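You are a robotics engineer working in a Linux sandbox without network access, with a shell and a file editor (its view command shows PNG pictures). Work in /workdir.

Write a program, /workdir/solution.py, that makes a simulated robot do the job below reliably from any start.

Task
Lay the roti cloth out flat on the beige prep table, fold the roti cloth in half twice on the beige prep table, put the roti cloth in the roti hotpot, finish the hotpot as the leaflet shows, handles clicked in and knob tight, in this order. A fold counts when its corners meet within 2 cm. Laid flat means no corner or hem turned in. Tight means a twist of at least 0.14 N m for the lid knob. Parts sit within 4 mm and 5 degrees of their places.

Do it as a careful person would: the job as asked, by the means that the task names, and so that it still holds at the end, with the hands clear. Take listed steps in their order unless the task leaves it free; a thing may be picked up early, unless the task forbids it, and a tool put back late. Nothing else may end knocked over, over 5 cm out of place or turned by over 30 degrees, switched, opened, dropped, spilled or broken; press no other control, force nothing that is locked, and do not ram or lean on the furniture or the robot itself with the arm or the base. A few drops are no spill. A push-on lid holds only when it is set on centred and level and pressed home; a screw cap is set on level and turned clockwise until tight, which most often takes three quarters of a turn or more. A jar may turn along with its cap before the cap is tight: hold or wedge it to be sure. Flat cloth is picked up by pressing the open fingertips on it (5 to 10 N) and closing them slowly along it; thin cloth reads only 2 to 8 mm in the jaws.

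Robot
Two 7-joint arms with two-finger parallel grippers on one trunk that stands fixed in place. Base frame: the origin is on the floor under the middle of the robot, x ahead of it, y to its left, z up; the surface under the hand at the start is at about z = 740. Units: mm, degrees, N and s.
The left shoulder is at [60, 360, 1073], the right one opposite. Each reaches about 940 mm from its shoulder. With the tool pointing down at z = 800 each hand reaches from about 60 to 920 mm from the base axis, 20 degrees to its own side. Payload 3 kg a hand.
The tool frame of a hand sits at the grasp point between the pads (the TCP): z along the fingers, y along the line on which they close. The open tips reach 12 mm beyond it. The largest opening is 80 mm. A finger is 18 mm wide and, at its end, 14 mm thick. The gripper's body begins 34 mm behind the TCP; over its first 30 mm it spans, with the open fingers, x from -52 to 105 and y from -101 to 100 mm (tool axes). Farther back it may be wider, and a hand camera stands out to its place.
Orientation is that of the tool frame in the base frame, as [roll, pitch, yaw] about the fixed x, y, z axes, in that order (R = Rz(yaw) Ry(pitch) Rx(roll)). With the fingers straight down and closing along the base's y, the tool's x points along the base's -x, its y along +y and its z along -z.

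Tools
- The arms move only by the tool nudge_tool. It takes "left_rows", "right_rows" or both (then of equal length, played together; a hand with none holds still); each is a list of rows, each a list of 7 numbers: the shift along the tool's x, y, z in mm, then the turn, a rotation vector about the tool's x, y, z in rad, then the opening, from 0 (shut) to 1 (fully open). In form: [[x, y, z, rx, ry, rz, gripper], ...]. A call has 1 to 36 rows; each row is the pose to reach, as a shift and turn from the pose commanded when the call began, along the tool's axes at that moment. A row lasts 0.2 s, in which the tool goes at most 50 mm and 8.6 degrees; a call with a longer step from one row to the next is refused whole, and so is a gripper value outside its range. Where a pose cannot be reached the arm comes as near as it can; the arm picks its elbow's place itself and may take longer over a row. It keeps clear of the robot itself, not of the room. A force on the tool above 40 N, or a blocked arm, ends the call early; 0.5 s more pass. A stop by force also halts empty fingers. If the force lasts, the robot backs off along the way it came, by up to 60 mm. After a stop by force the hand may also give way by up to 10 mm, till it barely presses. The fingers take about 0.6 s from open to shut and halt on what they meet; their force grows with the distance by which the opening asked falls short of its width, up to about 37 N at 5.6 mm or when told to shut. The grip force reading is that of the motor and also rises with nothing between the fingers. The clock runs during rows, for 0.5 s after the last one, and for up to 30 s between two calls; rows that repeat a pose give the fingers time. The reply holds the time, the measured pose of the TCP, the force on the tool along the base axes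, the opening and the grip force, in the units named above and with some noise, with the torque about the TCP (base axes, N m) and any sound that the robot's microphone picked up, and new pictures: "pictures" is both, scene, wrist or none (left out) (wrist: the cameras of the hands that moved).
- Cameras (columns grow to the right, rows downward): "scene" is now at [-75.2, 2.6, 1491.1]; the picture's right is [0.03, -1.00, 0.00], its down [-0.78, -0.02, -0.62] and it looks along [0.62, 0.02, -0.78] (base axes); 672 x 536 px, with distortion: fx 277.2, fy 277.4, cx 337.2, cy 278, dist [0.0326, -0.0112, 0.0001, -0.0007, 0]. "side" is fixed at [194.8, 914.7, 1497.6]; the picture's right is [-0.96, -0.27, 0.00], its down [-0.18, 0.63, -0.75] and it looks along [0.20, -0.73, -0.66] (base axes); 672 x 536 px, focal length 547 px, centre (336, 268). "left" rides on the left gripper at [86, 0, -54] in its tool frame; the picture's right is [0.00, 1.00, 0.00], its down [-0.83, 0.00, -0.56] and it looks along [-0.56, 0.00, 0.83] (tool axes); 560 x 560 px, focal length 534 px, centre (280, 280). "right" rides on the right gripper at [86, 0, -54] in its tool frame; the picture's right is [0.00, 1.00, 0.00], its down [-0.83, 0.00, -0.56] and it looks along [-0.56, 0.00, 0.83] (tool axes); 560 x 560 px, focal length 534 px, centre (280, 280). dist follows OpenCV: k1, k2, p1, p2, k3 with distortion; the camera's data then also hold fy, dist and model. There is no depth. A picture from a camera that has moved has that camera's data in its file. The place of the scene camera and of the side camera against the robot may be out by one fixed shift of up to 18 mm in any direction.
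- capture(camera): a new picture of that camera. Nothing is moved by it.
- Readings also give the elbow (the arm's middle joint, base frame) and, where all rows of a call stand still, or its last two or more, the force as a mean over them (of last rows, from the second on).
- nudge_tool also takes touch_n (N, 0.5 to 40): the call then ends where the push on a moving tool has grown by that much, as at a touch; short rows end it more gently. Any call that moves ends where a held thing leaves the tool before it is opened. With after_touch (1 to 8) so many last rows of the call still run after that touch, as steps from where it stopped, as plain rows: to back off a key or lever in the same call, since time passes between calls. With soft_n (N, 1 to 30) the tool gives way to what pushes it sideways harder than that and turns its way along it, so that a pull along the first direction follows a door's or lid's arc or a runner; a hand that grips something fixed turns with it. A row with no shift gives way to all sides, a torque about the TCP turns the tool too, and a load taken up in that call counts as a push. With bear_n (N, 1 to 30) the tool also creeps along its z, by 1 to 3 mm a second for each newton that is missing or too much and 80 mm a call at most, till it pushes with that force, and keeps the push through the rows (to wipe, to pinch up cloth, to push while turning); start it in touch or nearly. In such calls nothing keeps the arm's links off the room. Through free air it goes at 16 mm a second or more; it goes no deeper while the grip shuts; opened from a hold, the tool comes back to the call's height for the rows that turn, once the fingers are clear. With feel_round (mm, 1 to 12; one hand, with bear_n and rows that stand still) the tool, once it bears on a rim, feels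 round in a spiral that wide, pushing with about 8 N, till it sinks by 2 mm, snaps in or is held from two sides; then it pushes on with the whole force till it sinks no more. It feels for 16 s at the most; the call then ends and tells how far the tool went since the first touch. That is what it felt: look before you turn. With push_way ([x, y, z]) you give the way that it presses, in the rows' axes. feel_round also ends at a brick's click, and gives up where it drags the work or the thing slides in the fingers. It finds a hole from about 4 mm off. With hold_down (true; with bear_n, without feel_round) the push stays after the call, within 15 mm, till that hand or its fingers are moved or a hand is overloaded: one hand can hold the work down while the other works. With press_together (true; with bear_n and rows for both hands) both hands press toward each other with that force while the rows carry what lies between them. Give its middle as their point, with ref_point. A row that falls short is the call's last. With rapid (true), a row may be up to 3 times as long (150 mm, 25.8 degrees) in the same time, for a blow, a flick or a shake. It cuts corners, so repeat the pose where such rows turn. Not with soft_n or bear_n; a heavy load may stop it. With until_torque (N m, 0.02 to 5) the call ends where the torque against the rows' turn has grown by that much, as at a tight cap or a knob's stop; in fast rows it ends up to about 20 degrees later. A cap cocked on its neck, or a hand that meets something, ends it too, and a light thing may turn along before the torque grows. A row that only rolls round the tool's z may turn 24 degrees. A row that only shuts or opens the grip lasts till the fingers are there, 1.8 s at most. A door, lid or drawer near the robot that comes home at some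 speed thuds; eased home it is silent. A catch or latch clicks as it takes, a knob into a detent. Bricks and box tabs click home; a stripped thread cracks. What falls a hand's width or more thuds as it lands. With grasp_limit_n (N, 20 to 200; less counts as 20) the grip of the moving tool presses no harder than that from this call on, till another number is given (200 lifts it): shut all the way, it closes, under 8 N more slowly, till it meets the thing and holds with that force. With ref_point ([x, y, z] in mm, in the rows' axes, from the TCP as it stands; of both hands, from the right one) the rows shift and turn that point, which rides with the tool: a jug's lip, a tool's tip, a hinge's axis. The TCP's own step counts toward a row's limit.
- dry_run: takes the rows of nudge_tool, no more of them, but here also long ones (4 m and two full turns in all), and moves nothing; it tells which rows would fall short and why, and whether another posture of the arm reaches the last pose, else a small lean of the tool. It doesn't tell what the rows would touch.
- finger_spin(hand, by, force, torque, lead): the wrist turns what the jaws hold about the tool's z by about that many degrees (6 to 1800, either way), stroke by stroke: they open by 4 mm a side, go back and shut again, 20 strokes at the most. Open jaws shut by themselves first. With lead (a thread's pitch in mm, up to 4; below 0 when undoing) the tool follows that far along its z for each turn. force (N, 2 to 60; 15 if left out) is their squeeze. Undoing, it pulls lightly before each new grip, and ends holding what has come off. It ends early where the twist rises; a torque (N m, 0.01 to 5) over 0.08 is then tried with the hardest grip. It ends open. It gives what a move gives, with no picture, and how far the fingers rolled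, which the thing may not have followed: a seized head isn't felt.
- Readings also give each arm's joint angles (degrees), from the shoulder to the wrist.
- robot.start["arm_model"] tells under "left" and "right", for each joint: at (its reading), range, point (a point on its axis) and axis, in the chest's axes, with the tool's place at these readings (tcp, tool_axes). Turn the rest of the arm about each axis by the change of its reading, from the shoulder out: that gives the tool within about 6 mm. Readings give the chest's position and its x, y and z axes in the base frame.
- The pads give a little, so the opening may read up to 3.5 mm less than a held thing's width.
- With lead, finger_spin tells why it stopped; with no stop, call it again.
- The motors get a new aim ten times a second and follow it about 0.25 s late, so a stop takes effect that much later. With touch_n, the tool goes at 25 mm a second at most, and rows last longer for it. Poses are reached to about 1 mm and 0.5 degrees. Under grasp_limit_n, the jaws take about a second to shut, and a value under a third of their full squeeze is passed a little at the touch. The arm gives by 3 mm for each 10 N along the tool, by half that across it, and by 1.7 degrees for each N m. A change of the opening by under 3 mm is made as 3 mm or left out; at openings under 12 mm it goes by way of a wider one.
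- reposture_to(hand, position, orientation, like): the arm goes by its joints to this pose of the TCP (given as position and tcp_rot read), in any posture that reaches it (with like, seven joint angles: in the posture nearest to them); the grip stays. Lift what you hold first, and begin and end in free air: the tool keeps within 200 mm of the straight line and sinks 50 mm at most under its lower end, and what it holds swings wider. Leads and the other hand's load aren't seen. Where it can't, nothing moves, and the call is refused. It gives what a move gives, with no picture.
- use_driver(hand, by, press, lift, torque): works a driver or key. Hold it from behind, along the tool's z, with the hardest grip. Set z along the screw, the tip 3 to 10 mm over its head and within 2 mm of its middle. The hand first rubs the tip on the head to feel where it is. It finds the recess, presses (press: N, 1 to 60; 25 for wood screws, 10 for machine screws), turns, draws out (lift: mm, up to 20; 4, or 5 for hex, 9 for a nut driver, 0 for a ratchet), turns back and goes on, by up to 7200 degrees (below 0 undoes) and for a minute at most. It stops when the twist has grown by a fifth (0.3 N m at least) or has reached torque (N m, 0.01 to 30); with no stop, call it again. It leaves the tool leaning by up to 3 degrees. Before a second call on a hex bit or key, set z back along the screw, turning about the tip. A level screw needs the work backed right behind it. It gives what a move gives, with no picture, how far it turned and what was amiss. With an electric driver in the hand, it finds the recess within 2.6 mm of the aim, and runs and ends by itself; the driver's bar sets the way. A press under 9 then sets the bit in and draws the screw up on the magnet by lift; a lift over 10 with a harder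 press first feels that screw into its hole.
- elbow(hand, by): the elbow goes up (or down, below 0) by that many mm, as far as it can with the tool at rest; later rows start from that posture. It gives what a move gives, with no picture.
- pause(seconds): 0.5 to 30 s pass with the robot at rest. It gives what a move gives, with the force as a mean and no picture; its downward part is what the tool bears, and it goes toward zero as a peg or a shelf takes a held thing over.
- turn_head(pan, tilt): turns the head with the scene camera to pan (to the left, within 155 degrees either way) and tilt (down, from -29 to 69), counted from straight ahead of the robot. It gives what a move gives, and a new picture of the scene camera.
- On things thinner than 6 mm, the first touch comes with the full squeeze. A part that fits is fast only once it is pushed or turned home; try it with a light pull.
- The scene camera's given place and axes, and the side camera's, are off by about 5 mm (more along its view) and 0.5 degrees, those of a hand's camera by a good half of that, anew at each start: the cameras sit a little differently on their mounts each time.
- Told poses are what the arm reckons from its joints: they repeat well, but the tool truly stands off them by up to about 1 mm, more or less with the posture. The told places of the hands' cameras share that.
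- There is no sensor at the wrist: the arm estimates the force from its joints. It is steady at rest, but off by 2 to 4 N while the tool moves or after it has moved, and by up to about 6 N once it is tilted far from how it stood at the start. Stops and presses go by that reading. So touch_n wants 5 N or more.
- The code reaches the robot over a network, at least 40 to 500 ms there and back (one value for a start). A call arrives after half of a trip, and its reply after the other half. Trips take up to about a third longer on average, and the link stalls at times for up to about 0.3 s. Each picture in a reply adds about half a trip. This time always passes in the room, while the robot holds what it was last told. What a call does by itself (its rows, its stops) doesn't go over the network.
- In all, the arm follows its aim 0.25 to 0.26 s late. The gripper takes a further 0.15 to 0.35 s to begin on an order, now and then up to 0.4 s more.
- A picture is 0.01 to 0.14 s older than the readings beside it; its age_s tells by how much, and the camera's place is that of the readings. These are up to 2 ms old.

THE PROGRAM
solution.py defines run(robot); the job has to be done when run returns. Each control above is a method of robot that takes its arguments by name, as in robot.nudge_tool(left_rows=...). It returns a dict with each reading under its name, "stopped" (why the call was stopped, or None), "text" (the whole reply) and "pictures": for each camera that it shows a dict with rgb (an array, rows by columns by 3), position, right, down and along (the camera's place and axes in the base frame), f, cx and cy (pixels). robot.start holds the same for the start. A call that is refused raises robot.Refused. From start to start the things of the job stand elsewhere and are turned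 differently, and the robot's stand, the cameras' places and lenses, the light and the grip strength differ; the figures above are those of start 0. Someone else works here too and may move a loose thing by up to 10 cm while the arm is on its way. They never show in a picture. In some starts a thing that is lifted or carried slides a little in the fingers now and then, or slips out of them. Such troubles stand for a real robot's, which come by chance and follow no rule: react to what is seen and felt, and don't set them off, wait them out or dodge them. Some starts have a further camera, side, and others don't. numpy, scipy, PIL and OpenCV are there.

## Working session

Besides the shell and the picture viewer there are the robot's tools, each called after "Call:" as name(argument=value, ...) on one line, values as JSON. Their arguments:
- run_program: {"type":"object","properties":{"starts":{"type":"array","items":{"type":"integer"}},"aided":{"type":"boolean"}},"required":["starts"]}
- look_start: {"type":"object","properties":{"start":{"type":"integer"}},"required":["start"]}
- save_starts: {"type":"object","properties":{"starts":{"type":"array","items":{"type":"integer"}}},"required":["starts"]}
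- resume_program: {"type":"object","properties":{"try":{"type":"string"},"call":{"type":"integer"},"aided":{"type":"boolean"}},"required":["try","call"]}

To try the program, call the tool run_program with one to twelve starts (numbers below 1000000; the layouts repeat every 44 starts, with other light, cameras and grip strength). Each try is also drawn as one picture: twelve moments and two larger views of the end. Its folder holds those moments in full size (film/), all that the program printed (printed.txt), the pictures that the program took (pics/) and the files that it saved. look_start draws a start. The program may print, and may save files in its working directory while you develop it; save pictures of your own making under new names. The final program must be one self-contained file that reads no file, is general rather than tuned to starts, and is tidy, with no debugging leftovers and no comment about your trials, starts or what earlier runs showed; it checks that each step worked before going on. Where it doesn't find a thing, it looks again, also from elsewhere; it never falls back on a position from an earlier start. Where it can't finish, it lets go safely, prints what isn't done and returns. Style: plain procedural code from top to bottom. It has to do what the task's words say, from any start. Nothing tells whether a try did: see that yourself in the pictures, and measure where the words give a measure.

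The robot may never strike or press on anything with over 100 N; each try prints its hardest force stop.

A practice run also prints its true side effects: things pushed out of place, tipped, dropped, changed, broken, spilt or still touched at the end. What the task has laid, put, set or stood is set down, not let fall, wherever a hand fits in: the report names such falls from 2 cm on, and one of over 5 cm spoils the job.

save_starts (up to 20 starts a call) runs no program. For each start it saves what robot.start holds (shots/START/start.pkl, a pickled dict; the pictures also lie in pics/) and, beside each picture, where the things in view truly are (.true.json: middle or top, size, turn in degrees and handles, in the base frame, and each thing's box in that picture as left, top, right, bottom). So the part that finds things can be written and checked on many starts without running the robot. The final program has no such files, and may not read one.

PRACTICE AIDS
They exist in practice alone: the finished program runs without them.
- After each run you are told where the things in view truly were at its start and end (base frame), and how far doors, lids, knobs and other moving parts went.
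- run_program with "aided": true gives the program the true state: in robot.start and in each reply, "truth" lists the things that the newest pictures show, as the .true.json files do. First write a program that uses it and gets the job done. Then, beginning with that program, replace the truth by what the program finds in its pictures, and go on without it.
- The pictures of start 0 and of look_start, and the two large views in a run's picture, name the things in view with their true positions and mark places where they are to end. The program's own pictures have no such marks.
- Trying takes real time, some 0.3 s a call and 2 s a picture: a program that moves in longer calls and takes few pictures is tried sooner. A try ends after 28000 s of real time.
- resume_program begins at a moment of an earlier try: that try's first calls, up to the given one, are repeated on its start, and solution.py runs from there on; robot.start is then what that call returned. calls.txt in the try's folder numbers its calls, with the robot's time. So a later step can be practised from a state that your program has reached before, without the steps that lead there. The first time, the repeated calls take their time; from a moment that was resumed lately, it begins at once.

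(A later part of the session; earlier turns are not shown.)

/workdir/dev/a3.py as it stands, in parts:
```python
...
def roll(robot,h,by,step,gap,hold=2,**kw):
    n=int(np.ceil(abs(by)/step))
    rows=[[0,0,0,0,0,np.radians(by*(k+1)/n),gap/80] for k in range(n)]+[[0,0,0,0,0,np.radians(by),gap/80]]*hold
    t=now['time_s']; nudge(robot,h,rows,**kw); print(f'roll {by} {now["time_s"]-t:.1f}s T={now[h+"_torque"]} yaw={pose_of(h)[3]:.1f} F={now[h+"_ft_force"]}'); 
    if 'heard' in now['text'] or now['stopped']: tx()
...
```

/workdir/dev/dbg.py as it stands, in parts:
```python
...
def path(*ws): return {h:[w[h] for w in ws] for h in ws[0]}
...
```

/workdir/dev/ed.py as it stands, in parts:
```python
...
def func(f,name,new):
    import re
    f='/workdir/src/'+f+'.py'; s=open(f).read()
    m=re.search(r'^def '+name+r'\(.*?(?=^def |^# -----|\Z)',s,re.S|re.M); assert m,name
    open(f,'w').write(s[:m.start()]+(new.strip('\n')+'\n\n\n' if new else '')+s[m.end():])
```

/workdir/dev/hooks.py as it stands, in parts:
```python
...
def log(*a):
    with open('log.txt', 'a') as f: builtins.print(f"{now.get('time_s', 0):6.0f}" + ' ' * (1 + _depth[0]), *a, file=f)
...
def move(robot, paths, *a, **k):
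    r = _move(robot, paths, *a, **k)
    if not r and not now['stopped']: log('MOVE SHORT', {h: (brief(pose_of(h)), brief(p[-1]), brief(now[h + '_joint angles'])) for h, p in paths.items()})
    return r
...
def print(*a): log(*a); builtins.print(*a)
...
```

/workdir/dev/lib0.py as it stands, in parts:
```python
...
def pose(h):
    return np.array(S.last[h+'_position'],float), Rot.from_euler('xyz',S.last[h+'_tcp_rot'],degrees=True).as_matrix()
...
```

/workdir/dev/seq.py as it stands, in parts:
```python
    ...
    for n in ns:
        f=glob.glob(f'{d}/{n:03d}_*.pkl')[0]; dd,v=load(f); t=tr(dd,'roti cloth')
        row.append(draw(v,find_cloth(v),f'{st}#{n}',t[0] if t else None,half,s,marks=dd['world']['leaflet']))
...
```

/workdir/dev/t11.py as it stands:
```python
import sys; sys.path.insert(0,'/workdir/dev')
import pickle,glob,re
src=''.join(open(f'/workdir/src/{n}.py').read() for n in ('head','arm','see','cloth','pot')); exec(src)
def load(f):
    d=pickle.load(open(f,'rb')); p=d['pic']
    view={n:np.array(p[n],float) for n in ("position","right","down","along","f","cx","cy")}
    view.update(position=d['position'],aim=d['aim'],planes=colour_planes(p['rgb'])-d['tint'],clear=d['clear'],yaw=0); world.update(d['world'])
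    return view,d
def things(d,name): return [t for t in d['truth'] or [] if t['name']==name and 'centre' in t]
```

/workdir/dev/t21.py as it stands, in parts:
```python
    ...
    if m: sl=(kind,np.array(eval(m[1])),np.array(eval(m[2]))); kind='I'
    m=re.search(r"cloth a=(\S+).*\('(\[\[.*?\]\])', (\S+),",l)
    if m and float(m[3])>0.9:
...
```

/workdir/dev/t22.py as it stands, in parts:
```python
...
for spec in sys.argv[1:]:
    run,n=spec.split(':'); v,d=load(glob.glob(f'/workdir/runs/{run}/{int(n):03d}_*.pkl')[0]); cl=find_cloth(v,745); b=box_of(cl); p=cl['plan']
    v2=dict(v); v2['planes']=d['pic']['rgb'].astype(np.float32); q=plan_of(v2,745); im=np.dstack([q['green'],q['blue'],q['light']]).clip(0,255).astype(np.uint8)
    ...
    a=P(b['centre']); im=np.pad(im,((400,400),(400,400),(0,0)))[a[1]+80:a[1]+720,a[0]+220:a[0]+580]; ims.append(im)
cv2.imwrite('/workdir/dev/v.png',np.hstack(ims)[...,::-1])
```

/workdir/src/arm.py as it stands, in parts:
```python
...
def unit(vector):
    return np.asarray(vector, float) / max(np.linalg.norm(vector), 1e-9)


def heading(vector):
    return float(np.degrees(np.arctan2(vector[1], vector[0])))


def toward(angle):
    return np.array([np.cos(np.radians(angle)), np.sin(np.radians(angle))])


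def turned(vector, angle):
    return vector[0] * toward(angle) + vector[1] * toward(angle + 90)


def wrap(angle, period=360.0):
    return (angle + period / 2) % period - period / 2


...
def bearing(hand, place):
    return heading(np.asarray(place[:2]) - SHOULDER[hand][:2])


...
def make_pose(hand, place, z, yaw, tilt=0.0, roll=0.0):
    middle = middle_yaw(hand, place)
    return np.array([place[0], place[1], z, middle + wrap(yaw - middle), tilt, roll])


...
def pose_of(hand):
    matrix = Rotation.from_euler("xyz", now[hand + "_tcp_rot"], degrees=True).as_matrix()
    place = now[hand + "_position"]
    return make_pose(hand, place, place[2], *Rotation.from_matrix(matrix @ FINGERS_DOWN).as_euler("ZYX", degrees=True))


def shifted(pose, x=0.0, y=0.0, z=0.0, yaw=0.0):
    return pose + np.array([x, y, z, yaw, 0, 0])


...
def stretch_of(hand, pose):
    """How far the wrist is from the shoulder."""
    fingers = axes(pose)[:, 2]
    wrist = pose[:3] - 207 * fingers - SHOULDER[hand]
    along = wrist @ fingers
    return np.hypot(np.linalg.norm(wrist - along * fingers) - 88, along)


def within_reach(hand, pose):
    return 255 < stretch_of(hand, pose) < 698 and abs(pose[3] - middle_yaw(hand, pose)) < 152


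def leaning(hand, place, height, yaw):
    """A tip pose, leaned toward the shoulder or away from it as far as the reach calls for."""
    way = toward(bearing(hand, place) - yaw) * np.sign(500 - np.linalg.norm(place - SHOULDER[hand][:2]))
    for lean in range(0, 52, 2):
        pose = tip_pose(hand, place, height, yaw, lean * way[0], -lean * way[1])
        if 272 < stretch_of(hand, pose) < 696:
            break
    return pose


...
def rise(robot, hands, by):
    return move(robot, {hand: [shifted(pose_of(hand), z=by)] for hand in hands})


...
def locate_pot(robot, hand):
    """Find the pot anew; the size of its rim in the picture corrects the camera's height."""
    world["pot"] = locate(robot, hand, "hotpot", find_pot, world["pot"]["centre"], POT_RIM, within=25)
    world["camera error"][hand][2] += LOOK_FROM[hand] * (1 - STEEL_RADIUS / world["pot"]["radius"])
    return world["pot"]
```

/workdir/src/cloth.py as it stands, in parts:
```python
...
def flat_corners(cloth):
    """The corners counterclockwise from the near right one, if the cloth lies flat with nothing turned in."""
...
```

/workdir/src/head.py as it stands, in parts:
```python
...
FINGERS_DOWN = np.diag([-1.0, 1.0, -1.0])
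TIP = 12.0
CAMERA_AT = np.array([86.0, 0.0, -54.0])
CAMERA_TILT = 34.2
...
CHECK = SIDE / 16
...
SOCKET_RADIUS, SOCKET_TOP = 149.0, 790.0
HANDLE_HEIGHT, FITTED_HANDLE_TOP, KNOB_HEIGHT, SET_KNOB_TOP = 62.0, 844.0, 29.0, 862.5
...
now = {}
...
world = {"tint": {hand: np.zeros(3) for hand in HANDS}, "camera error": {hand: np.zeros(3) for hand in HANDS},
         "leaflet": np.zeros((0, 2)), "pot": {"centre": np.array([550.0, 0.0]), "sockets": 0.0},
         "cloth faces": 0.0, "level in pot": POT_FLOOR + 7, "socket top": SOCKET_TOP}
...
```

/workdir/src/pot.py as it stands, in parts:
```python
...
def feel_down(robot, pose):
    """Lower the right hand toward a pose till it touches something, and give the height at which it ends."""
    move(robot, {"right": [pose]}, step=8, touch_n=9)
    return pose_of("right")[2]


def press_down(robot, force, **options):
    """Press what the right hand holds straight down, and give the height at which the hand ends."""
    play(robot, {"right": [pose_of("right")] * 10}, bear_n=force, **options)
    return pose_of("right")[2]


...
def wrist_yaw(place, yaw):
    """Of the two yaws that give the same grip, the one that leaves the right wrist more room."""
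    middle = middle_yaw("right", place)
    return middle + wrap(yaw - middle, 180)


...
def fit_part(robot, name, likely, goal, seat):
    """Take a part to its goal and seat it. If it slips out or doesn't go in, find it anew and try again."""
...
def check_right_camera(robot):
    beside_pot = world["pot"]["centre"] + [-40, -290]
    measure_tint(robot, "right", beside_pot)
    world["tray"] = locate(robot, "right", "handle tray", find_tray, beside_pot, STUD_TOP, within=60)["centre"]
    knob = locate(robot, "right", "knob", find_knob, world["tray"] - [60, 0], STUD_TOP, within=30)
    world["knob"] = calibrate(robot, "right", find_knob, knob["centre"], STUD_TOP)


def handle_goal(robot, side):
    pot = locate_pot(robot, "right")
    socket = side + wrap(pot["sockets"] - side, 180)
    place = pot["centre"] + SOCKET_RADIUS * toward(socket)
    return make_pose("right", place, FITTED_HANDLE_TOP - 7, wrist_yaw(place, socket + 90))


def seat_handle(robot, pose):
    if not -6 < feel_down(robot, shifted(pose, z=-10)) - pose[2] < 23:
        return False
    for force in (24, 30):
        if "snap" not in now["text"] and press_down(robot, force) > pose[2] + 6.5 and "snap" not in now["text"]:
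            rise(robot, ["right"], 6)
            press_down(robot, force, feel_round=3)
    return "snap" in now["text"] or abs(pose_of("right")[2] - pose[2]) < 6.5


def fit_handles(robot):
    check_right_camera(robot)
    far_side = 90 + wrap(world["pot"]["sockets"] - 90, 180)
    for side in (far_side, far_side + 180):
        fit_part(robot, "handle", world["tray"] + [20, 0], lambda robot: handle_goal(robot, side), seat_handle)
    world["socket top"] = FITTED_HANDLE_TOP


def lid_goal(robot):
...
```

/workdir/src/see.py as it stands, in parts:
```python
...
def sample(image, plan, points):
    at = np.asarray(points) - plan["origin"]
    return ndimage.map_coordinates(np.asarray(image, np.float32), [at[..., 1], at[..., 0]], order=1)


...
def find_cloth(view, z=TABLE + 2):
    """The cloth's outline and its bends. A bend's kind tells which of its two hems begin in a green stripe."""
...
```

```bash
cd /workdir; sed -n '/fit_handles/,$p' runs/089_start32/log.txt | cut -c1-230 | head -34; echo; sed -n '/fit_knob/,$p' runs/089_start35/log.txt | cut -c1-200
```

```text
   284  fit_handles (call 114)
   289   #32 handle tray {centre:[603,-321.4]} ('err', '[1,1.6]', -83.0)
   292   #33 knob {centre:[544.3,-328.8] top:774 heading:130.7} ('err', '[2.3,1.2]', -83.0)
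   292   calibrate right _ [544.3,-328.8] 776 (call 120)
   303    -> [543.6,-329.8] gaps 80.0 80.0
   307   #36 hotpot {centre:[669.1,-50.2] sockets:4 radius:128.3} ('err', '[2.1,0.8]', -86.0)
   307   take handle [623,-321.4] (call 126)
   312    #38 handle {centre:[591.4,-324.3] top:807 heading:97} ('err', '[1.4,0.7]', -83.0)
   316    feel_down [591.4,-324.3,801,97,0,0] (call 131)
   317     -> 801.1 gaps 80.0 35.6
   319    -> [591.1,-324.4,801.3,97.2,-0.3,-0.1] gaps 80.0 11.2
   319   carry handle [817.7,-39.8,837,94,0,0] (call 133)
   325    MOVE SHORT {'right': ('[806.9,-54.3,884.6,93.9,0.2,-0]', '[817.7,-39.8,885,94,0,0]', '[21.6,73.2,2.4,27.9,-2.6,78.9,-71.1]')}
   325    -> False gaps 80.0 11.4
   325   carry handle [591.1,-324.4,801.3,97.2,-0.3,-0.1] (call 135)
   329    -> True gaps 80.0 11.4
   329   feel_down [591.1,-324.4,799.3,97.2,-0.3,-0.1] (call 137)
   334    -> 801.3 gaps 80.0 11.2
   341   #39 hotpot {centre:[668.7,-50.7] sockets:4 radius:127.5} ('err', '[1.7,0.3]', -86.0)
   341   take handle [592.2,-324.5] (call 142)
   344    #40 handle {centre:[593.1,-324.4] top:807 heading:97.4} ('err', '[1.1,-0.4]', -83.0)
   348    feel_down [593.1,-324.4,801,97.4,0,0] (call 145)
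   349     -> 801.1 gaps 80.0 36.2
   351    -> [593.4,-324.5,801,97.2,0.1,-0.2] gaps 80.0 11.4
   351   carry handle [817.4,-40.3,837,94,0,0] (call 147)
   356    MOVE SHORT {'right': ('[806.3,-52.5,883.9,94.5,-0.1,-0.1]', '[817.4,-40.3,885,94,0,0]', '[19.5,72.2,9.4,30.3,-9.1,77.7,-70.2]')}
   356    -> False gaps 80.0 11.4
   356   carry handle [593.4,-324.5,801,97.2,0.1,-0.2] (call 149)
   361    -> True gaps 80.0 11.4
   361   feel_down [593.4,-324.5,799,97.2,0.1,-0.2] (call 151)
   365    -> 800.7 gaps 80.0 11.4
   373   #41 hotpot {centre:[668.9,-50.5] sockets:4 radius:127.4} ('err', '[1.9,0.5]', -86.0)
   373   take handle [593.4,-325] (call 156)
   376    #42 handle {centre:[594.4,-324.6] top:807 heading:97.3} ('err', '[1.4,0.4]', -83.0)

   394  fit_knob (call 164)
   396   #44 lid {centre:[548.3,-132.1] top:839.8} ('err', '[-0.7,-0.1]', 109.0)
   396   take knob [428.8,-389.6] (call 166)
   400    #45 knob {centre:[429,-389.6] top:774 heading:177.1} ('err', '[-0,0.4]', -92.0)
   405    feel_down [429,-389.6,768.5,0,0,0] (call 169)
   406     -> 768.6 gaps 80.1 53.9
   408    -> [429.5,-389.4,768.6,-0.2,0.2,-0.1] gaps 80.1 35.0
   408   carry knob [548.3,-132.1,857,70,0,0] (call 171)
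   411    !! stopped in row 14 (right hand): the held thing left the tool; the commanded pose is now the measured one (call 173)
   414    -> False gaps 80.1 24.8
   414   carry knob [429.5,-389.4,768.6,-0.2,0.2,-0.1] (call 173)
   419    -> False gaps 80.1 0.0
   428   #46 lid {centre:[548.5,-132] top:839.9} ('err', '[-0.5,0]', 109.0)
   428   take knob [429.7,-389.3] (call 179)
   434    #48 knob {centre:[391.3,-290.5] top:769 heading:83.7} ('err', '[0.3,0.5]', -142.0)
   440    feel_down [391.3,-290.5,763.5,0,0,0] (call 184)
   441     -> 764.1 gaps 80.1 53.5
   443    -> [391.5,-290.1,763.9,-0.1,0.1,0.2] gaps 80.1 33.9
   443   carry knob [548.5,-132,857,70,0,0] (call 186)
   449    -> True gaps 80.1 33.9
   449   feel_down [548.5,-132,848,70,0,0] (call 188)
   451    -> 862.7 gaps 80.1 33.9
   451   press_down 8 (call 189)
   454    -> 862.6 gaps 80.1 33.9
   454   press_down 8 (call 190)
   470    -> 859.7 gaps 80.1 33.9
   487   #50 lid {centre:[553.7,-142.7] top:840.2} ('err', '[-0.3,0.3]', 109.0)
   487   take knob [548.7,-132.3] (call 202)
   488    #51 knob {centre:[544.4,-133.9] top:851 heading:172.3} ('err', '[1.4,0.1]', -69.0)
   495    feel_down [544.4,-133.9,845.5,0,0,0] (call 205)
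   497     -> 846 gaps 80.1 53.9
   499    -> [544.5,-133.7,846,0.1,0,-0.2] gaps 80.1 36.0
   499   carry knob [553.7,-142.7,857,68.8,0,0] (call 207)
   503    -> True gaps 80.1 36.0
   503   feel_down [553.7,-142.7,848,68.8,0,0] (call 209)
   506    -> 852.1 gaps 80.1 36.0
   506   press_down 8 (call 210)
   508    -> 851.5 gaps 80.1 36.0
   522   reposture right [-109.1,22.2,142.2,141.8,-57,42.1,-101.2] [8.3,-19.6,21.3,145.3,-28.2,28.1,-120.7]
   528   #53 lid {centre:[554.2,-142.6] top:839.8} ('err', '[0.2,0.4]', 109.0)
   528   take knob [553.9,-142.9] (call 223)
   541    #58 knob {centre:[535.7,-349] top:769 heading:87.1} ('err', '[0.7,-0]', 171.0)
   546    feel_down [535.7,-349,763.5,60,0,0] (call 234)
   547     -> 764.2 gaps 80.1 53.9
   549    -> [535.1,-349.4,764.1,59.9,0.1,-0.2] gaps 80.1 36.0
   549   carry knob [554.2,-142.6,857,68.7,0,0] (call 236)
   555    -> True gaps 80.1 36.0
   555   feel_down [554.2,-142.6,848,68.7,0,0] (call 238)
   557    -> 854.4 gaps 80.1 36.0
   557   press_down 8 (call 239)
   560    -> 854.1 gaps 80.1 36.0
   573   reposture right [-27.3,-33.6,58.5,146.3,15.2,25.5,-151.1] [8.1,-19.5,21.4,145.4,-28.6,27.8,-120.3]
   575   #59 lid {centre:[554.2,-142.4] top:840} ('err', '[0.2,0.6]', 109.0)
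   575   take knob [554.5,-143.1] (call 250)
   588    #64 knob {centre:[503.7,-410.7] top:774 heading:63.4} ('err', '[-0.3,0.3]', -118.0)
   593    feel_down [503.7,-410.7,768.5,-0,0,0] (call 261)
   595     -> 768.9 gaps 80.1 53.5
   604    #65 knob {centre:[503.8,-410.8] top:774 heading:63.4} ('err', '[-0.2,0.2]', -118.0)
   610    feel_down [503.8,-410.8,768.5,0,0,0] (call 268)
   611     -> 768.9 gaps 80.1 53.9
   621    #66 knob {centre:[503.9,-411.1] top:774 heading:60.7} ('err', '[-0.1,0.9]', -119.0)
   626    feel_down [503.9,-411.1,768.5,0,0,0] (call 275)
   628     -> 768.3 gaps 80.1 53.9
   637    #67 knob {centre:[503,-411.9] top:774 heading:63.3} ('err', '[-0,0.1]', -119.0)
   642    feel_down [503,-411.9,768.5,0,0,0] (call 282)
   644     -> 768.6 gaps 80.1 53.9
   649  Stopped: the knob can't be gripped. Not done: screw the knob tight.
   656  END cpu 26 {left:[2,1.1,-4.4] right:[1.2,1.8,-1.3]}
```

```bash
cd /workdir; sed -n '1,/fit_handles/p' runs/089_start0/log.txt | cut -c1-175; grep -h "MOVE SHORT" runs/089_start{0,18,27}/log.txt | cut -c1-200
```

```text
    15  #3 table's corner {centre:[247.3,619.7]} []
    15  calibrate left _ [307.3,559.7] 740 (call 7)
    26   -> [243.7,620] gaps 80.0 80.0
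    34  #7 hotpot {centre:[486.2,-90.2] sockets:77.8 radius:129.1} ('err', '[-0.8,-0.2]', 168.0)
    37  fold_once (call 17)
    37   spread (call 17)
    40    #9 cloth a=0.28 [516,111] W59 W99 box [110.6,254.5,-10] ('[[405,108,741],[485,157,741],[635,146,741],[540,54,803]]', 0.29, 803.0) (call 19)
    55    slide [598,107,-150] [445,464,-150] gap 28 
    59    #11 cloth a=0.31 [385,402] P53 W100 box [245,135.7,-43.5] ('[[359,279,741],[348,398,741],[470,512,741],[451,380,745]]', 0.33, 783.0) (call 27)
    86    slide [442,469,50] [455,252,-90] gap 28 
    89    reposture left [-117.2,35.6,141.1,139,-50.8,91.4,-53.2] [-5.3,-28.5,17.9,142.3,-27.1,71,-74.3]
    94    #13 cloth a=0.59 [444,383] W100 P84 D100 P100 box [191,277.6,-120.9] ('[[449,553,741],[555,480,741],[474,218,741],[313,333,741]]', 0.61, 760.0) (call 37)
   103    !! stopped in row 6 (left hand): the force on the tool passed its limit at 40 N (the readings are from after the stop); the commanded pose is now the measured one (c
   106    slide [380,385,-16] [470,256,90] gap 80 OFF [380.8,384.3,803.1,-15.6,-0.1,-0.1]
   111    #15 cloth a=0.59 [443,382] W100 P79 D100 P100 box [190.5,279,-120.6] ('[[449,554,741],[555,479,741],[474,218,741],[312,329,741]]', 0.61, 760.0) (call 45)
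   118    !! stopped in row 3 (left hand): the force on the tool passed its limit at 40 N (the readings are from after the stop); the commanded pose is now the measured one (c
   120    !! stopped in row 5 (left hand): the force on the tool passed its limit at 40 N (the readings are from after the stop); the commanded pose is now the measured one (c
   123    slide [380,384,-16] [471,256,90] gap 80 OFF [380.5,384.9,802.7,-16.1,-0.1,-0]
   128    #17 cloth a=0.59 [443,382] W100 P82 D100 P100 box [190.1,279.8,-120.5] ('[[449,554,741],[555,480,741],[474,218,741],[312,329,741]]', 0.61, 760.0) (call 53)
   152    slide [383,385,-16] [469,258,90] gap 80 
   161    #20 cloth a=0.98 [471,368] P100 W100 P100 D84 box [278.2,274.2,-23.5] ('[[295,294,741],[402,548,741],[650,436,741],[533,189,741]]', 1.0, 749.0) (call 64)
   161    diag -5
   161    -> [[296.3,300],[532.2,190.3],[645.4,435.4],[400.8,546.3]] gaps 80.0 80.0
   161   pinch {right:[422.3,263.5,755,66.1,0,0] left:[515,472.5,755,-113.9,0,0]} (call 64)
   192    -> True gaps 2.0 2.3
   200   let_cloth_go (call 69)
   210   fold_is_true (call 74)
   213    #21 cloth a=0.50 [450,287] P95 W100 P100 D99 box [277,138.5,0.2] ('[[516,149,741],[517,424,741],[517,424,742],[517,152,741]]', 0.51, 754.0) (call 76)
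   213    -> True gaps 80.0 50.0
   213   -> True gaps 80.0 50.0
   213  fold_again (call 76)
   213   push_over_edge 275 (call 76)
   216    #22 cloth a=0.50 [450,287] P98 W100 P100 D96 box [277,138.5,0.2] ('[[516,149,741],[517,424,741],[517,424,742],[517,152,741]]', 0.51, 754.0) (call 78)
   230    slide [450,363,-90] [451,580,-90] gap 80 
   233    #24 cloth a=0.48 [449,498] P96 D52 D97 box [269.9,138.5,0.2] ('[[515,365,741],[516,641,733],[516,640,734],[516,369,741]]', 0.51, 753.0) (call 86)
   233    -> [[449.9,366.5],0.2] gaps 80.0 50.0
   233   scoop 469.5 (call 86)
   243    -> 2.4 gaps 2.4 50.0
   254   fold_is_true (call 92)
   259    #25 cloth a=0.25 [449,435] P93 D94 P100 W89 box [137,139,0] ('[[515,366,741],[520,371,743],[517,366,743],[514,369,742]]', 0.26, 755.0) (call 94)
   259    -> True gaps 80.0 50.0
   259   -> True gaps 80.0 50.0
   259  stow (call 94)
   265   reposture left [119.5,-33.1,-62.7,125,-52.4,45.3,-139.6] [67.4,-14,-19.3,128.5,-15.4,31.2,-163.4]
   268   #26 hotpot {centre:[486.1,-90.1] sockets:77.8 radius:127.4} ('err', '[-0.9,-0.1]', 168.0)
   268   push_over_edge 133.5 (call 97)
   273    #27 cloth a=0.25 [449,435] P97 D100 P100 W90 box [138,140,0] ('[[515,366,741],[520,371,743],[517,366,743],[514,369,742]]', 0.26, 755.0) (call 99)
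   290    slide [449,435,-135] [449,435,45] gap 80 
   296    reposture left [135.5,41.4,-133.3,143.3,-5.9,65.3,-91.9] [-8.8,-28.5,16.3,142.4,-27.8,71.4,-73.5]
   301    #29 cloth a=0.26 [444,436] P100 W90 P89 D78 box [138.2,140.5,178.4] ('[[384,507,741],[378,502,743],[382,506,743],[385,504,742]]', 0.27, 758.0) (call 108)
   314    slide [445,437,-90] [443,580,-88] gap 80 
   316    #31 cloth a=0.23 [440,570] P100 D70 box [137,139,180] ('[[378,642,729],[372,640,740],[376,643,736],[379,641,734]]', 0.26, 757.0) (call 116)
   316    -> [[441.2,505.4],0] gaps 80.0 50.0
   316   scoop 427.2 (call 116)
   326    -> 3.4 gaps 3.4 50.0
   337   potglance {centre:[483.4,-91.5] sockets:78 radius:125.2} {centre:[486.1,-90.1] sockets:77.8 radius:127.4}
   357   reposture left [-46.6,49.9,106.5,128.4,-76.3,53.3,-126.8] [63.9,-9.4,-17.1,134.6,-15.7,21,-162.7]
   362   #33 cloth a=0.19 [480,-68]  box [134.4,135.2,175.7] ('[[429,10,753],[420,1,756],[424,9,754],[427,8,753]]', 0.27, 768.0) (call 127)
   362   -> True gaps 80.0 50.0
   368  fit_handles (call 128)
   422   MOVE SHORT {'right': ('[519.2,55.6,886.6,167.4,-0.1,-0.2]', '[520.1,57.3,900.5,167.4,0.3,-0.8]', '[27.7,26.6,15.2,111.9,-9.7,42.6,-118.9]')}
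   346   MOVE SHORT {'right': ('[584,144.1,890.2,132.5,0.1,0.3]', '[585.7,145.2,905.4,132.5,0.1,-0.2]', '[34.7,44,12.1,81,-10.2,56.5,-83.3]')}
   481   MOVE SHORT {'right': ('[686.2,-67.7,891,100.9,-0.1,0.1]', '[688,-66.3,905.9,100.9,0,-0.4]', '[12,37.6,15.5,92.7,-11.9,51.4,-69]')}
```

```bash
cd /workdir; python3 - <<'E'
import glob,re
n=0
for d in sorted(glob.glob('runs/0[5-9]*_start*')):
    try: L=open(d+'/log.txt').read().split('\n')
    except: continue
    carries=sum('carry ' in l for l in L)
    if not carries: continue
    n+=1; out=[]
    for i,l in enumerate(L):
        if 'left the' in l and 'right hand' in l:
            c=[x for x in L[:i] if 'carry ' in x][-1:]
            if not c: continue
            t=float(l.split()[0])-float(c[0].split()[0]); call=int(re.search(r'call (\d+)',l)[1])-int(re.search(r'call (\d+)',c[0])[1])
            out.append(f"{c[0].split()[2]} call+{call} row{re.search(r'row (\d+)',l)[1]} t+{t:.0f}{' thud' if 'thud' in l else ''}")
    print(d[5:],carries,out,'FIN' if any('finished' in l for l in L) else [l[7:50] for l in L if 'Stopped' in l or 'GiveUp' in l])
E
```

```text
069_start10 4 [] FIN
069_start12 4 [] FIN
069_start46 4 [] FIN
069_start50 13 [] [" GiveUp the knob doesn't go in"]
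070_start11 4 [] FIN
070_start22 4 [] FIN
070_start29 4 [] FIN
070_start3 4 [] FIN
070_start4 4 [] FIN
070_start5 4 [] FIN
070_start7 5 ['handle call+1 row5 t+0'] FIN
078_start1 4 [] FIN
078_start10 4 [] FIN
078_start12 5 ['lid call+1 row4 t+0'] FIN
078_start17 5 ['lid call+1 row7 t+0'] FIN
078_start19 4 [] FIN
078_start2 4 [] FIN
078_start22 5 ['lid call+1 row4 t+0'] FIN
078_start24 4 [] FIN
078_start8 3 ['lid call+2 row20 t+3'] [" Stopped: the lid can't be gripped. Not don"]
078_start9 4 [] FIN
089_start0 4 [] FIN
089_start18 4 [] FIN
089_start27 5 ['handle call+1 row5 t+0'] FIN
089_start28 4 [] FIN
089_start30 4 [] FIN
089_start31 6 ['lid call+1 row5 t+0', 'lid call+1 row10 t+0 thud'] FIN
089_start32 10 [] [" Stopped: the handle doesn't go in. Not don"]
089_start33 4 [] FIN
089_start34 4 [] FIN
089_start35 8 ['knob call+2 row14 t+3'] [" Stopped: the knob can't be gripped. Not do"]
```

```bash
cd /workdir; ls shots | wc -l; ls shots/0 shots/0/* | head -20; python3 - <<'E'
exec(open('/workdir/dev/t11.py').read())
import json
rows=[]
for s in range(44):
    T=[]
    for f in glob.glob(f'/workdir/shots/{s}/**/*.true.json',recursive=True):
        j=json.load(open(f)); T+=j if isinstance(j,list) else j.get('things',[])
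    p=[t for t in T if t['name']=='roti hotpot' and 'centre' in t]
    if not p: continue
    c=np.array(p[0]['centre'][:2]); st=[stretch_of('right',make_pose('right',c+149*toward(p[0]['yaw']+a),837,0)) for a in (90,-90)]
    rows.append((int(max(st)),int(min(st)),s))
print(sorted(rows)[::-1])
E
```

```text
40
shots/0/start.pkl

shots/0:
pics
start.pkl

shots/0/pics:
000_left.json
000_left.png
000_left.true.json
000_right.json
000_right.png
000_right.true.json
000_scene.json
000_scene.png
000_scene.true.json
000_side.json
000_side.png
000_side.true.json
[(732, 459, 32), (727, 450, 16), (698, 403, 20), (674, 395, 11), (673, 451, 3), (659, 362, 34), (653, 391, 22), (643, 402, 6), (639, 342, 18), (635, 383, 24), (634, 346, 23), (617, 424, 7), (611, 314, 8), (610, 489, 33), (606, 336, 1), (602, 322, 27), (601, 382, 10), (596, 321, 29), (593, 305, 14), (592, 338, 39), (591, 352, 26), (587, 290, 36), (584, 290, 21), (577, 457, 38), (572, 345, 35), (560, 407, 12), (555, 485, 13), (555, 434, 28), (531, 328, 0), (517, 385, 37), (515, 292, 15), (515, 268, 4), (511, 303, 19), (501, 423, 30), (496, 388, 25), (486, 374, 31), (474, 423, 9), (472, 449, 5), (459, 366, 17), (455, 399, 2)]
```

```bash
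cd /workdir; cat > dev/t27.py <<'E'
exec(open('/workdir/dev/t11.py').read())
ims=[]
for spec in sys.argv[3:]:
    run,ns=spec.split(':')
    for n in ns.split(','):
        v,d=load(glob.glob(f'/workdir/runs/{run}/{int(n):03d}_*.pkl')[0]); rgb=d['pic']['rgb']; T=things(d,sys.argv[1]); h=int(sys.argv[2])
        T=sorted(T,key=lambda t:np.linalg.norm(t['centre'][:2]-np.array(d['aim'])))
        if not T: continue
        t=T[0]; r=np.array(t['centre'])-v['position']; c=int(v['cx']+v['f']*(r@v['right'])/(r@v['along'])); ro=int(v['cy']+v['f']*(r@v['down'])/(r@v['along']))
        im=cv2.getRectSubPix(np.ascontiguousarray(rgb),(2*h,2*h),(c,ro)); im=cv2.resize(im,(320,320),interpolation=cv2.INTER_CUBIC)[...,::-1].copy()
        cv2.putText(im,f"{n} {t['centre'][2]} tilt {t.get('tilt')} yaw {t['yaw']}",(2,14),0,.5,(0,255,255),1); ims.append(im); print(n,t)
while len(ims)%5: ims.append(np.zeros_like(ims[0]))
cv2.imwrite('/workdir/dev/v.png',np.vstack([np.hstack(ims[i:i+5]) for i in range(0,len(ims),5)]))
E
python3 dev/t27.py 'lid knob' 55 089_start35:45,47,48,49,50,51,57,58,63,64
```

```text
45 {'name': 'lid knob', 'centre': [429.0, -390.0, 758.0], 'size': [36.0, 36.0, 29.0], 'yaw': -92.0, 'tilt': 0, 'foot_top_z': [744.0, 773.0]}
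47 {'name': 'lid knob', 'centre': [391.0, -291.0, 754.0], 'size': [36.0, 36.0, 29.0], 'yaw': -142.0, 'tilt': 180, 'foot_top_z': [740.0, 769.0]}
48 {'name': 'lid knob', 'centre': [391.0, -291.0, 754.0], 'size': [36.0, 36.0, 29.0], 'yaw': -142.0, 'tilt': 180, 'foot_top_z': [740.0, 769.0]}
49 {'name': 'lid knob', 'centre': [543.0, -134.0, 849.0], 'size': [36.0, 36.0, 29.0], 'yaw': -69.0, 'tilt': 152, 'foot_top_z': [824.0, 873.0]}
50 {'name': 'lid knob', 'centre': [543.0, -134.0, 849.0], 'size': [36.0, 36.0, 29.0], 'yaw': -69.0, 'tilt': 152, 'foot_top_z': [824.0, 873.0]}
51 {'name': 'lid knob', 'centre': [543.0, -134.0, 849.0], 'size': [36.0, 36.0, 29.0], 'yaw': -69.0, 'tilt': 152, 'foot_top_z': [824.0, 873.0]}
57 {'name': 'lid knob', 'centre': [535.0, -349.0, 768.0], 'size': [36.0, 36.0, 29.0], 'yaw': 171.0, 'tilt': 115, 'foot_top_z': [742.0, 794.0]}
58 {'name': 'lid knob', 'centre': [535.0, -349.0, 768.0], 'size': [36.0, 36.0, 29.0], 'yaw': 171.0, 'tilt': 115, 'foot_top_z': [742.0, 794.0]}
63 {'name': 'lid knob', 'centre': [504.0, -411.0, 762.0], 'size': [36.0, 36.0, 29.0], 'yaw': -118.0, 'tilt': 90, 'foot_top_z': [739.0, 784.0]}
64 {'name': 'lid knob', 'centre': [504.0, -411.0, 762.0], 'size': [36.0, 36.0, 29.0], 'yaw': -118.0, 'tilt': 90, 'foot_top_z': [739.0, 784.0]}
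```

View /workdir/dev/v.png

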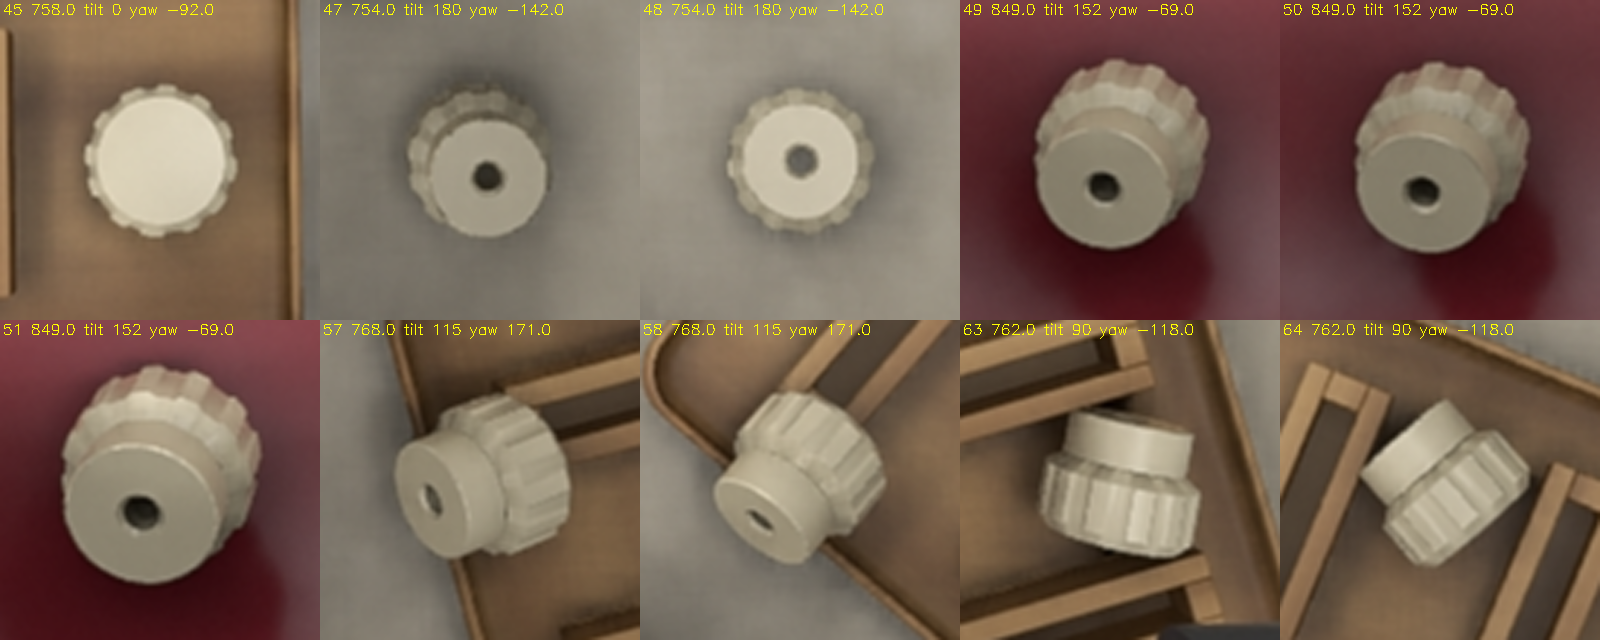

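```bash
cd /workdir; python3 - <<'E'
import sys,re; sys.path.insert(0,'/workdir/dev'); from ed import *
sub('head','TIP = 12.0\n','TIP, REACH = 12.0, 698.0\n')
sub('arm','255 < stretch_of(hand, pose) < 698','255 < stretch_of(hand, pose) < REACH')
sub('arm','272 < stretch_of(hand, pose) < 696','272 < stretch_of(hand, pose) < REACH - 2')
func('pot','handle_goal','''def socket_pose(side):
    socket = side + wrap(world["pot"]["sockets"] - side, 180)
    place = world["pot"]["centre"] + SOCKET_RADIUS * toward(socket)
    return make_pose("right", place, FITTED_HANDLE_TOP - 7, wrist_yaw(place, socket + 90))


def handle_goal(robot, side):
    locate_pot(robot, "right")
    return socket_pose(side)
''')
func('pot','seat_handle','''def seat_handle(robot, pose):
    """Press the handle in till it clicks. If the other socket is out of reach, draw the pot nearer by this handle."""
    if not -6 < feel_down(robot, shifted(pose, z=-10)) - pose[2] < 23:
        return False
    for force in (24, 30):
        if "snap" not in now["text"] and press_down(robot, force) > pose[2] + 6.5 and "snap" not in now["text"]:
            rise(robot, ["right"], 6)
            press_down(robot, force, feel_round=3)
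    if "snap" not in now["text"] and abs(pose_of("right")[2] - pose[2]) > 6.5:
        return False
    other = socket_pose(heading(world["pot"]["centre"] - pose[:2]))
    shortfall = stretch_of("right", other) - REACH
    if shortfall > 0:
        pull = -shortfall * toward(bearing("right", other))
        move(robot, {"right": [shifted(pose, *pull)]}, step=5)
        world["pot"]["centre"] += pull
    return True
''')
func('pot','fit_handles','''def fit_handles(robot):
    check_right_camera(robot)
    left_side = 90 + wrap(world["pot"]["sockets"] - 90, 180)
    for side in sorted((left_side, left_side + 180), key=lambda side: stretch_of("right", socket_pose(side)) > REACH):
        fit_part(robot, "handle", world["tray"] + [20, 0], lambda robot: handle_goal(robot, side), seat_handle)
    world["socket top"] = FITTED_HANDLE_TOP
''')
E
sed -n '/diag/,/fit_handles/p' runs/089_start28/log.txt | cut -c1-190 | grep -v "gaps 80\|reposture"; sed -n '/stow/,/shake_out/p' runs/089_start34/log.txt | cut -c1-190 | tail -8; grep -h -A6 "carry handle" runs/089_start33/log.txt | cut -c1-150 | head -20
```

```text
    84    diag 24.4
   105    slide [479,503,0] [496,458,90] gap 80 
   112    #15 cloth a=0.98 [496,488] W100 P100 D100 P100 box [275,276.1,-47.7] ('[[304,500,741],[503,681,741],[688,481,741],[487,300,741]]', 1.0, 746.0) (call 45)
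   112    diag -2.7
   112    -> [[487.6,299.7],[686,481.6],[504.7,678.7],[304.4,498.8]] gaps 79.8 80.0
   112   square_up (call 45)
   122    slide [477,433,-90] [425,403,-133] gap 80 
   122    -> True gaps 79.8 80.0
   122   spread (call 51)
   125    #17 cloth a=0.99 [473,435] W100 P100 D100 P100 box [274.5,277.1,-83.6] ('[[324,557,741],[593,586,741],[623,315,741],[352,290,741]]', 0.99, 745.0) (call 53)
   125    diag -3.8
   125    -> [[351.9,289.6],[621.9,316],[592.5,583.9],[323.1,557]] gaps 79.8 80.0
   125   square_up (call 53)
   134    slide [517,397,-90] [518,388,-96] gap 80 
   134    -> True gaps 79.8 80.0
   134   spread (call 59)
   136    #19 cloth a=0.99 [476,429] W100 P100 D100 P100 box [277.1,276.3,-87.3] ('[[334,561,741],[607,572,741],[615,295,741],[349,291,741]]', 0.99, 750.0) (call 61)
   136    diag -5.3
   136    -> [[349.2,290.8],[613.7,296.6],[606.9,569.3],[333.1,559.8]] gaps 79.8 80.0
   136   pinch {right:[480.7,311.6,756,92.4,-10,0] left:[470.9,544.6,755,-87.6,0,0]} (call 61)
   151    -> True gaps 2.0 2.0
   159   let_cloth_go (call 66)
   168   fold_is_true (call 71)
   171    #20 cloth a=0.50 [449,369] W59 D96 P98 box [278.7,136.4,1.3] ('[[513,511,741],[515,500,743],[501,227,741],[519,241,742]]', 0.52, 755.0) (call 73)
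   194    slide [481,368,1] [495,342,-90] gap 80 
   201    #23 cloth a=0.50 [497,375] W59 D100 P90 box [280.1,138.8,-90.2] ('[[639,310,741],[628,308,743],[353,323,741],[366,311,741]]', 0.52, 753.0) (call 85)
   201    -> True gaps 79.6 50.3
   201   -> True gaps 79.6 50.3
   201  fold_again (call 85)
   201   push_over_edge 275 (call 85)
   203    #24 cloth a=0.50 [497,375] W60 D99 P93 box [280.1,139.7,-90.2] ('[[639,310,741],[628,308,743],[353,323,741],[366,311,741]]', 0.52, 753.0) (call 87)
   214    slide [497,375,-135] [497,375,-45] gap 80 
   218    #26 cloth a=0.50 [498,376] W60 D97 P90 box [281.4,137.1,-2.1] ('[[570,515,741],[571,505,743],[547,231,741],[560,243,742]]', 0.52, 753.0) (call 95)
   230    slide [500,448,-90] [493,678,-88] gap 80 
   232    #28 cloth a=0.48 [493,601] D89 P90 box [271,137,0] ('[[560,743,724],[561,738,736],[548,464,741],[560,476,742]]', 0.51, 753.0) (call 103)
   232    -> [[493.8,465.6],0] gaps 79.6 50.3
   232   scoop 514.5 (call 103)
   243    -> 2.5 gaps 2.5 50.3
   253   fold_is_true (call 109)
   259    #29 cloth a=0.26 [495,533] D100 P100 W100 P93 box [140.7,139.3,0.6] ('[[563,464,743],[561,466,742],[548,465,742],[561,479,741]]', 0.27, 758.0) (call 111)
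   259    -> True gaps 79.4 50.3
   259   -> True gaps 79.4 50.3
   259  stow (call 111)
   263   #30 hotpot {centre:[501.3,-7.3] sockets:103.8 radius:127.3} ('err', '[-0.7,-1.3]', -166.0)
   263   push_over_edge 133.5 (call 113)
   267    #31 cloth a=0.26 [495,534] D100 P100 W100 P96 box [141,139,0] ('[[563,464,743],[561,466,742],[548,465,742],[561,479,741]]', 0.27, 758.0) (call 115)
   282    slide [495,533,-135] [495,533,45] gap 80 
   292    #33 cloth a=0.26 [494,532] W100 P100 D100 P100 box [140,140,180] ('[[426,602,744],[428,601,743],[441,601,742],[429,589,741]]', 0.27, 759.0) (call 124)
   302    slide [495,534,-90] [495,678,-90] gap 80 
   305    #35 cloth a=0.25 [494,675] W100 D100 P100 box [141,140,180] ('[[426,745,740],[428,744,739],[442,744,737],[429,732,739]]', 0.27, 759.0) (call 132)
   305    -> [[495.2,606.2],0] gaps 79.4 50.3
   305   scoop 481.2 (call 132)
   315    -> 3.4 gaps 3.4 50.3
   325   potglance {centre:[503.3,-7.6] sockets:104.2 radius:126.1} {centre:[501.3,-7.3] sockets:103.8 radius:127.3}
   346   #37 cloth a=0.22 [497,-9] D100 box [139.3,137.5,178.9] ('[[434,58,756],[436,59,755],[449,61,754],[437,52,754]]', 0.27, 773.0) (call 143)
   346   -> True gaps 79.4 50.3
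   352  fit_handles (call 144)
  1143   felt -0.07 z 854.8 yaw -54 ('nob', '[490,65,847]', 82.0, 0) ('lid', '[490,65,821]', 159.0, 0) ('pot', '[489,64,775]', 133.0, 0)
  1165   felt -0.073 z 854.5 yaw -29 ('nob', '[490,65,846]', -171.0, 0) ('lid', '[490,65,821]', 159.0, 0) ('pot', '[489,64,775]', 133.0, 0)
  1186   felt 0.055 z 855.4 yaw -30 ('nob', '[489,64,845]', -65.0, 0) ('lid', '[489,64,821]', 159.0, 0) ('pot', '[489,64,775]', 133.0, 0)
  1208   felt -0.038 z 854.3 yaw -29 ('nob', '[490,64,845]', 43.0, 0) ('lid', '[490,64,821]', 159.0, 0) ('pot', '[489,64,775]', 133.0, 0)
  1217   !! stopped in row 4 (right hand): the torque grew by the amount asked; the commanded pose is now the measured one (call 457)
  1226   felt 0.38 z 852.8 yaw 152 ('nob', '[491,66,845]', -10.0, 0) ('lid', '[491,66,821]', 148.0, 0) ('pot', '[489,64,775]', 132.0, 0)
  1234  The cloth lies folded in the hotpot, and the hotpot is finished.
  1234  END cpu 61 {left:[3.8,1.7,1.3] right:[-6.4,-1,2.9]}
   366   carry handle [519.7,-12.7,837,47.8,0,0] (call 143)
   373    -> True gaps 79.8 11.5
   373   feel_down [519.7,-12.7,827,47.8,0,0] (call 145)
   376    -> 837.2 gaps 79.8 11.5
   376   press_down 24 (call 146)
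   376    !! heard: snap (call 147)
   379    -> 835.5 gaps 79.8 11.5
--
   402   carry handle [739.2,-213.2,837,47.3,0,0] (call 158)
   407    -> True gaps 79.8 11.5
   407   feel_down [739.2,-213.2,827,47.3,0,0] (call 160)
   410    -> 837.9 gaps 79.8 11.5
   410   press_down 24 (call 161)
   410    !! heard: snap (call 162)
   412    -> 836.2 gaps 79.8 11.5
```

```bash
cd /workdir; cat > dev/t28.py <<'E'
exec(open('/workdir/dev/t11.py').read())
import ast
for run in sys.argv[1:]:
  for d in sorted(glob.glob(f'/workdir/runs/{run}_*')):
    L=open(d+'/log.txt').read().split('\n')
    for i,l in enumerate(L):
        if 'pinch {right' not in l: continue
        before=[x for x in L[:i] if ' cloth a=' in x][-1]; after=[x for x in L[i:] if ' cloth a=' in x][:1]
        if not after or not 0.45<float(re.search(r'a=(\S+)',after[0])[1])<0.56: continue
        get=lambda x: np.array(ast.literal_eval(re.search(r"'(\[\[.*?\]\])'",x)[1]),float)[:,:2]
        A,B=get(before),get(after[0]); n=int(re.search(r'#(\d+)',before)[1])
        v,dd=load(glob.glob(f'{d}/{n:03d}_*.pkl')[0]); cl=find_cloth(v); C=flat_corners(cl)
        if C is None: continue
        o=cdist(C,A).argmin(axis=1); A,B=A[o],B[o]
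        hems=np.linalg.norm(C-np.roll(C,-1,axis=0),axis=1)
        ph=[]
        for a,b,inw in ((C[0],C[1],1),(C[3],C[2],-1)):
            u=unit(b-a); w=inw*turned(u,90); s=np.arange(-34,34.1,1.0); p=(a+b)/2+s[:,None,None]*u+np.arange(8,36,2.)[None,:,None]*w
            lv=sample(cl['levels'],cl['plan'],p).mean(axis=1); z=((lv-lv.mean())*np.exp(1j*np.pi*s/CHECK)).sum()
            ph.append(wrap(np.angle(z)/np.pi*CHECK-CHECK/2,CHECK))
        g=re.search(r'right:\[(.*?)\]',l)[1].split(',')
        print(d.split('/')[-1].ljust(12),'hems',hems.round().astype(int),'diag',int(np.subtract(*np.linalg.norm(C[2:]-C[:2],axis=1))),'phase R,L',np.round(ph,1),'tilt',g[4],'| R',(B[1]-B[0]).astype(int),'L',(B[2]-B[3]).astype(int),'|',int(np.linalg.norm(B[1]-B[0])),int(np.linalg.norm(B[2]-B[3])), re.search(r'gaps (.*)',[x for x in L[i:] if '-> ' in x][0])[1])
E
python3 dev/t28.py 078 079 089
```

```text
078_start1   hems [268 267 261 267] diag 12 phase R,L [ 4.3 -2.7] tilt 0 | R [ 1 17] L [-6 15] | 17 16 2.1 5.5
078_start1   hems [272 273 270 274] diag -3 phase R,L [0.2 0.1] tilt 0 | R [7 0] L [8 1] | 7 8 1.9 1.9
078_start10  hems [267 272 270 266] diag 19 phase R,L [-0.3 -3.2] tilt 0 | R [ 5 11] L [9 9] | 12 12 2.1 2.1
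078_start12  hems [263 267 267 266] diag 11 phase R,L [1.3 0.2] tilt 0 | R [5 4] L [6 6] | 6 8 1.9 1.9
078_start17  hems [274 271 267 268] diag 1 phase R,L [ 0.4 -0.7] tilt 0 | R [ 5 15] L [-13  13] | 15 18 1.9 1.9
078_start17  hems [269 275 263 269] diag -20 phase R,L [0.2 4.7] tilt 0 | R [ 7 -8] L [ 5 -3] | 10 5 1.9 1.9
078_start19  hems [272 272 270 270] diag 2 phase R,L [ 0.7 -1. ] tilt 0 | R [7 2] L [9 2] | 7 9 2.1 2.1
078_start2   hems [266 269 270 275] diag 4 phase R,L [2.6 0.5] tilt 0 | R [3 3] L [5 1] | 4 5 2.3 1.9
078_start22  hems [271 271 267 270] diag 15 phase R,L [ 2.4 -2. ] tilt 0 | R [ 3 10] L [9 8] | 10 12 2.0 2.0
078_start22  hems [267 270 266 273] diag -15 phase R,L [0.4 0.9] tilt 0 | R [ 7 -3] L [ 7 -6] | 7 9 2.0 2.0
078_start24  hems [271 271 268 263] diag -1 phase R,L [-0.2  0.7] tilt -5 | R [15 -1] L [4 0] | 15 4 2.0 2.0
078_start8   hems [273 274 272 269] diag 0 phase R,L [0.  1.6] tilt -10 | R [ 3 -3] L [4 2] | 4 4 2.0 2.0
078_start9   hems [265 268 260 268] diag -2 phase R,L [ 2.9 -0.1] tilt -5 | R [5 4] L [4 1] | 6 4 2.2 1.8
079_start1   hems [273 265 270 272] diag 6 phase R,L [ 0.6 -0. ] tilt 0 | R [5 7] L [6 4] | 8 7 2.0 1.9
079_start10  hems [271 273 274 273] diag 0 phase R,L [-1.2  2.2] tilt 0 | R [ 6 -2] L [ 7 -1] | 6 7 2.1 2.1
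079_start14  hems [271 272 261 268] diag 2 phase R,L [ 0.1 -3.1] tilt 0 | R [9 2] L [9 0] | 9 9 2.1 2.1
079_start15  hems [270 269 265 267] diag 4 phase R,L [3.1 0.1] tilt 0 | R [1 4] L [4 2] | 4 4 2.0 2.0
079_start21  hems [270 271 269 269] diag 0 phase R,L [-1.6  0.9] tilt 0 | R [ 7 -4] L [7 2] | 8 7 2.0 2.0
079_start23  hems [273 269 269 269] diag 6 phase R,L [ 1.5 -0.4] tilt -10 | R [1 5] L [2 4] | 5 4 2.1 2.1
079_start25  hems [277 270 269 269] diag 5 phase R,L [2.2 0.2] tilt -5 | R [1 6] L [0 3] | 6 3 2.7 2.5
079_start26  hems [270 268 267 271] diag 4 phase R,L [ 2.4 -0.3] tilt 0 | R [3 3] L [3 2] | 4 3 2.0 2.0
089_start0   hems [260 270 269 267] diag -5 phase R,L [5.1 2.4] tilt 0 | R [1 3] L [0 0] | 3 0 2.0 2.3
089_start18  hems [272 264 269 274] diag 3 phase R,L [1.1 0.4] tilt -10 | R [2 6] L [5 2] | 6 5 2.0 1.9
089_start27  hems [270 270 265 266] diag 0 phase R,L [ 0.5 -0.9] tilt -10 | R [ 5 -4] L [ 4 -5] | 6 6 1.9 1.9
089_start28  hems [265 273 274 270] diag -5 phase R,L [1.7 1.2] tilt -10 | R [-18 -14] L [  2 -11] | 22 11 2.0 2.0
089_start30  hems [277 274 268 264] diag 6 phase R,L [-0.1 -2.5] tilt -10 | R [7 2] L [10  6] | 7 11 1.9 1.9
089_start31  hems [270 270 269 269] diag -2 phase R,L [-0.7  0.8] tilt 0 | R [ 8 -6] L [ 6 -1] | 10 6 2.2 1.8
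089_start32  hems [272 264 270 273] diag 4 phase R,L [ 0.7 -1.8] tilt -10 | R [6 4] L [8 2] | 7 8 1.8 2.0
089_start33  hems [275 274 270 272] diag 5 phase R,L [ 1.8 -1.5] tilt -5 | R [6 2] L [9 2] | 6 9 2.0 2.0
089_start34  hems [274 266 265 271] diag 1 phase R,L [0.9 1.5] tilt -10 | R [ 1 -1] L [6 1] | 1 6 2.0 2.0
089_start34  hems [279 272 265 272] diag 0 phase R,L [-0.2  0.2] tilt -10 | R [2 1] L [4 0] | 2 4 2.0 2.0
089_start35  hems [269 271 268 263] diag -7 phase R,L [-0.7  1. ] tilt 0 | R [ 8 -4] L [ 4 -3] | 8 5 2.1 2.1
```

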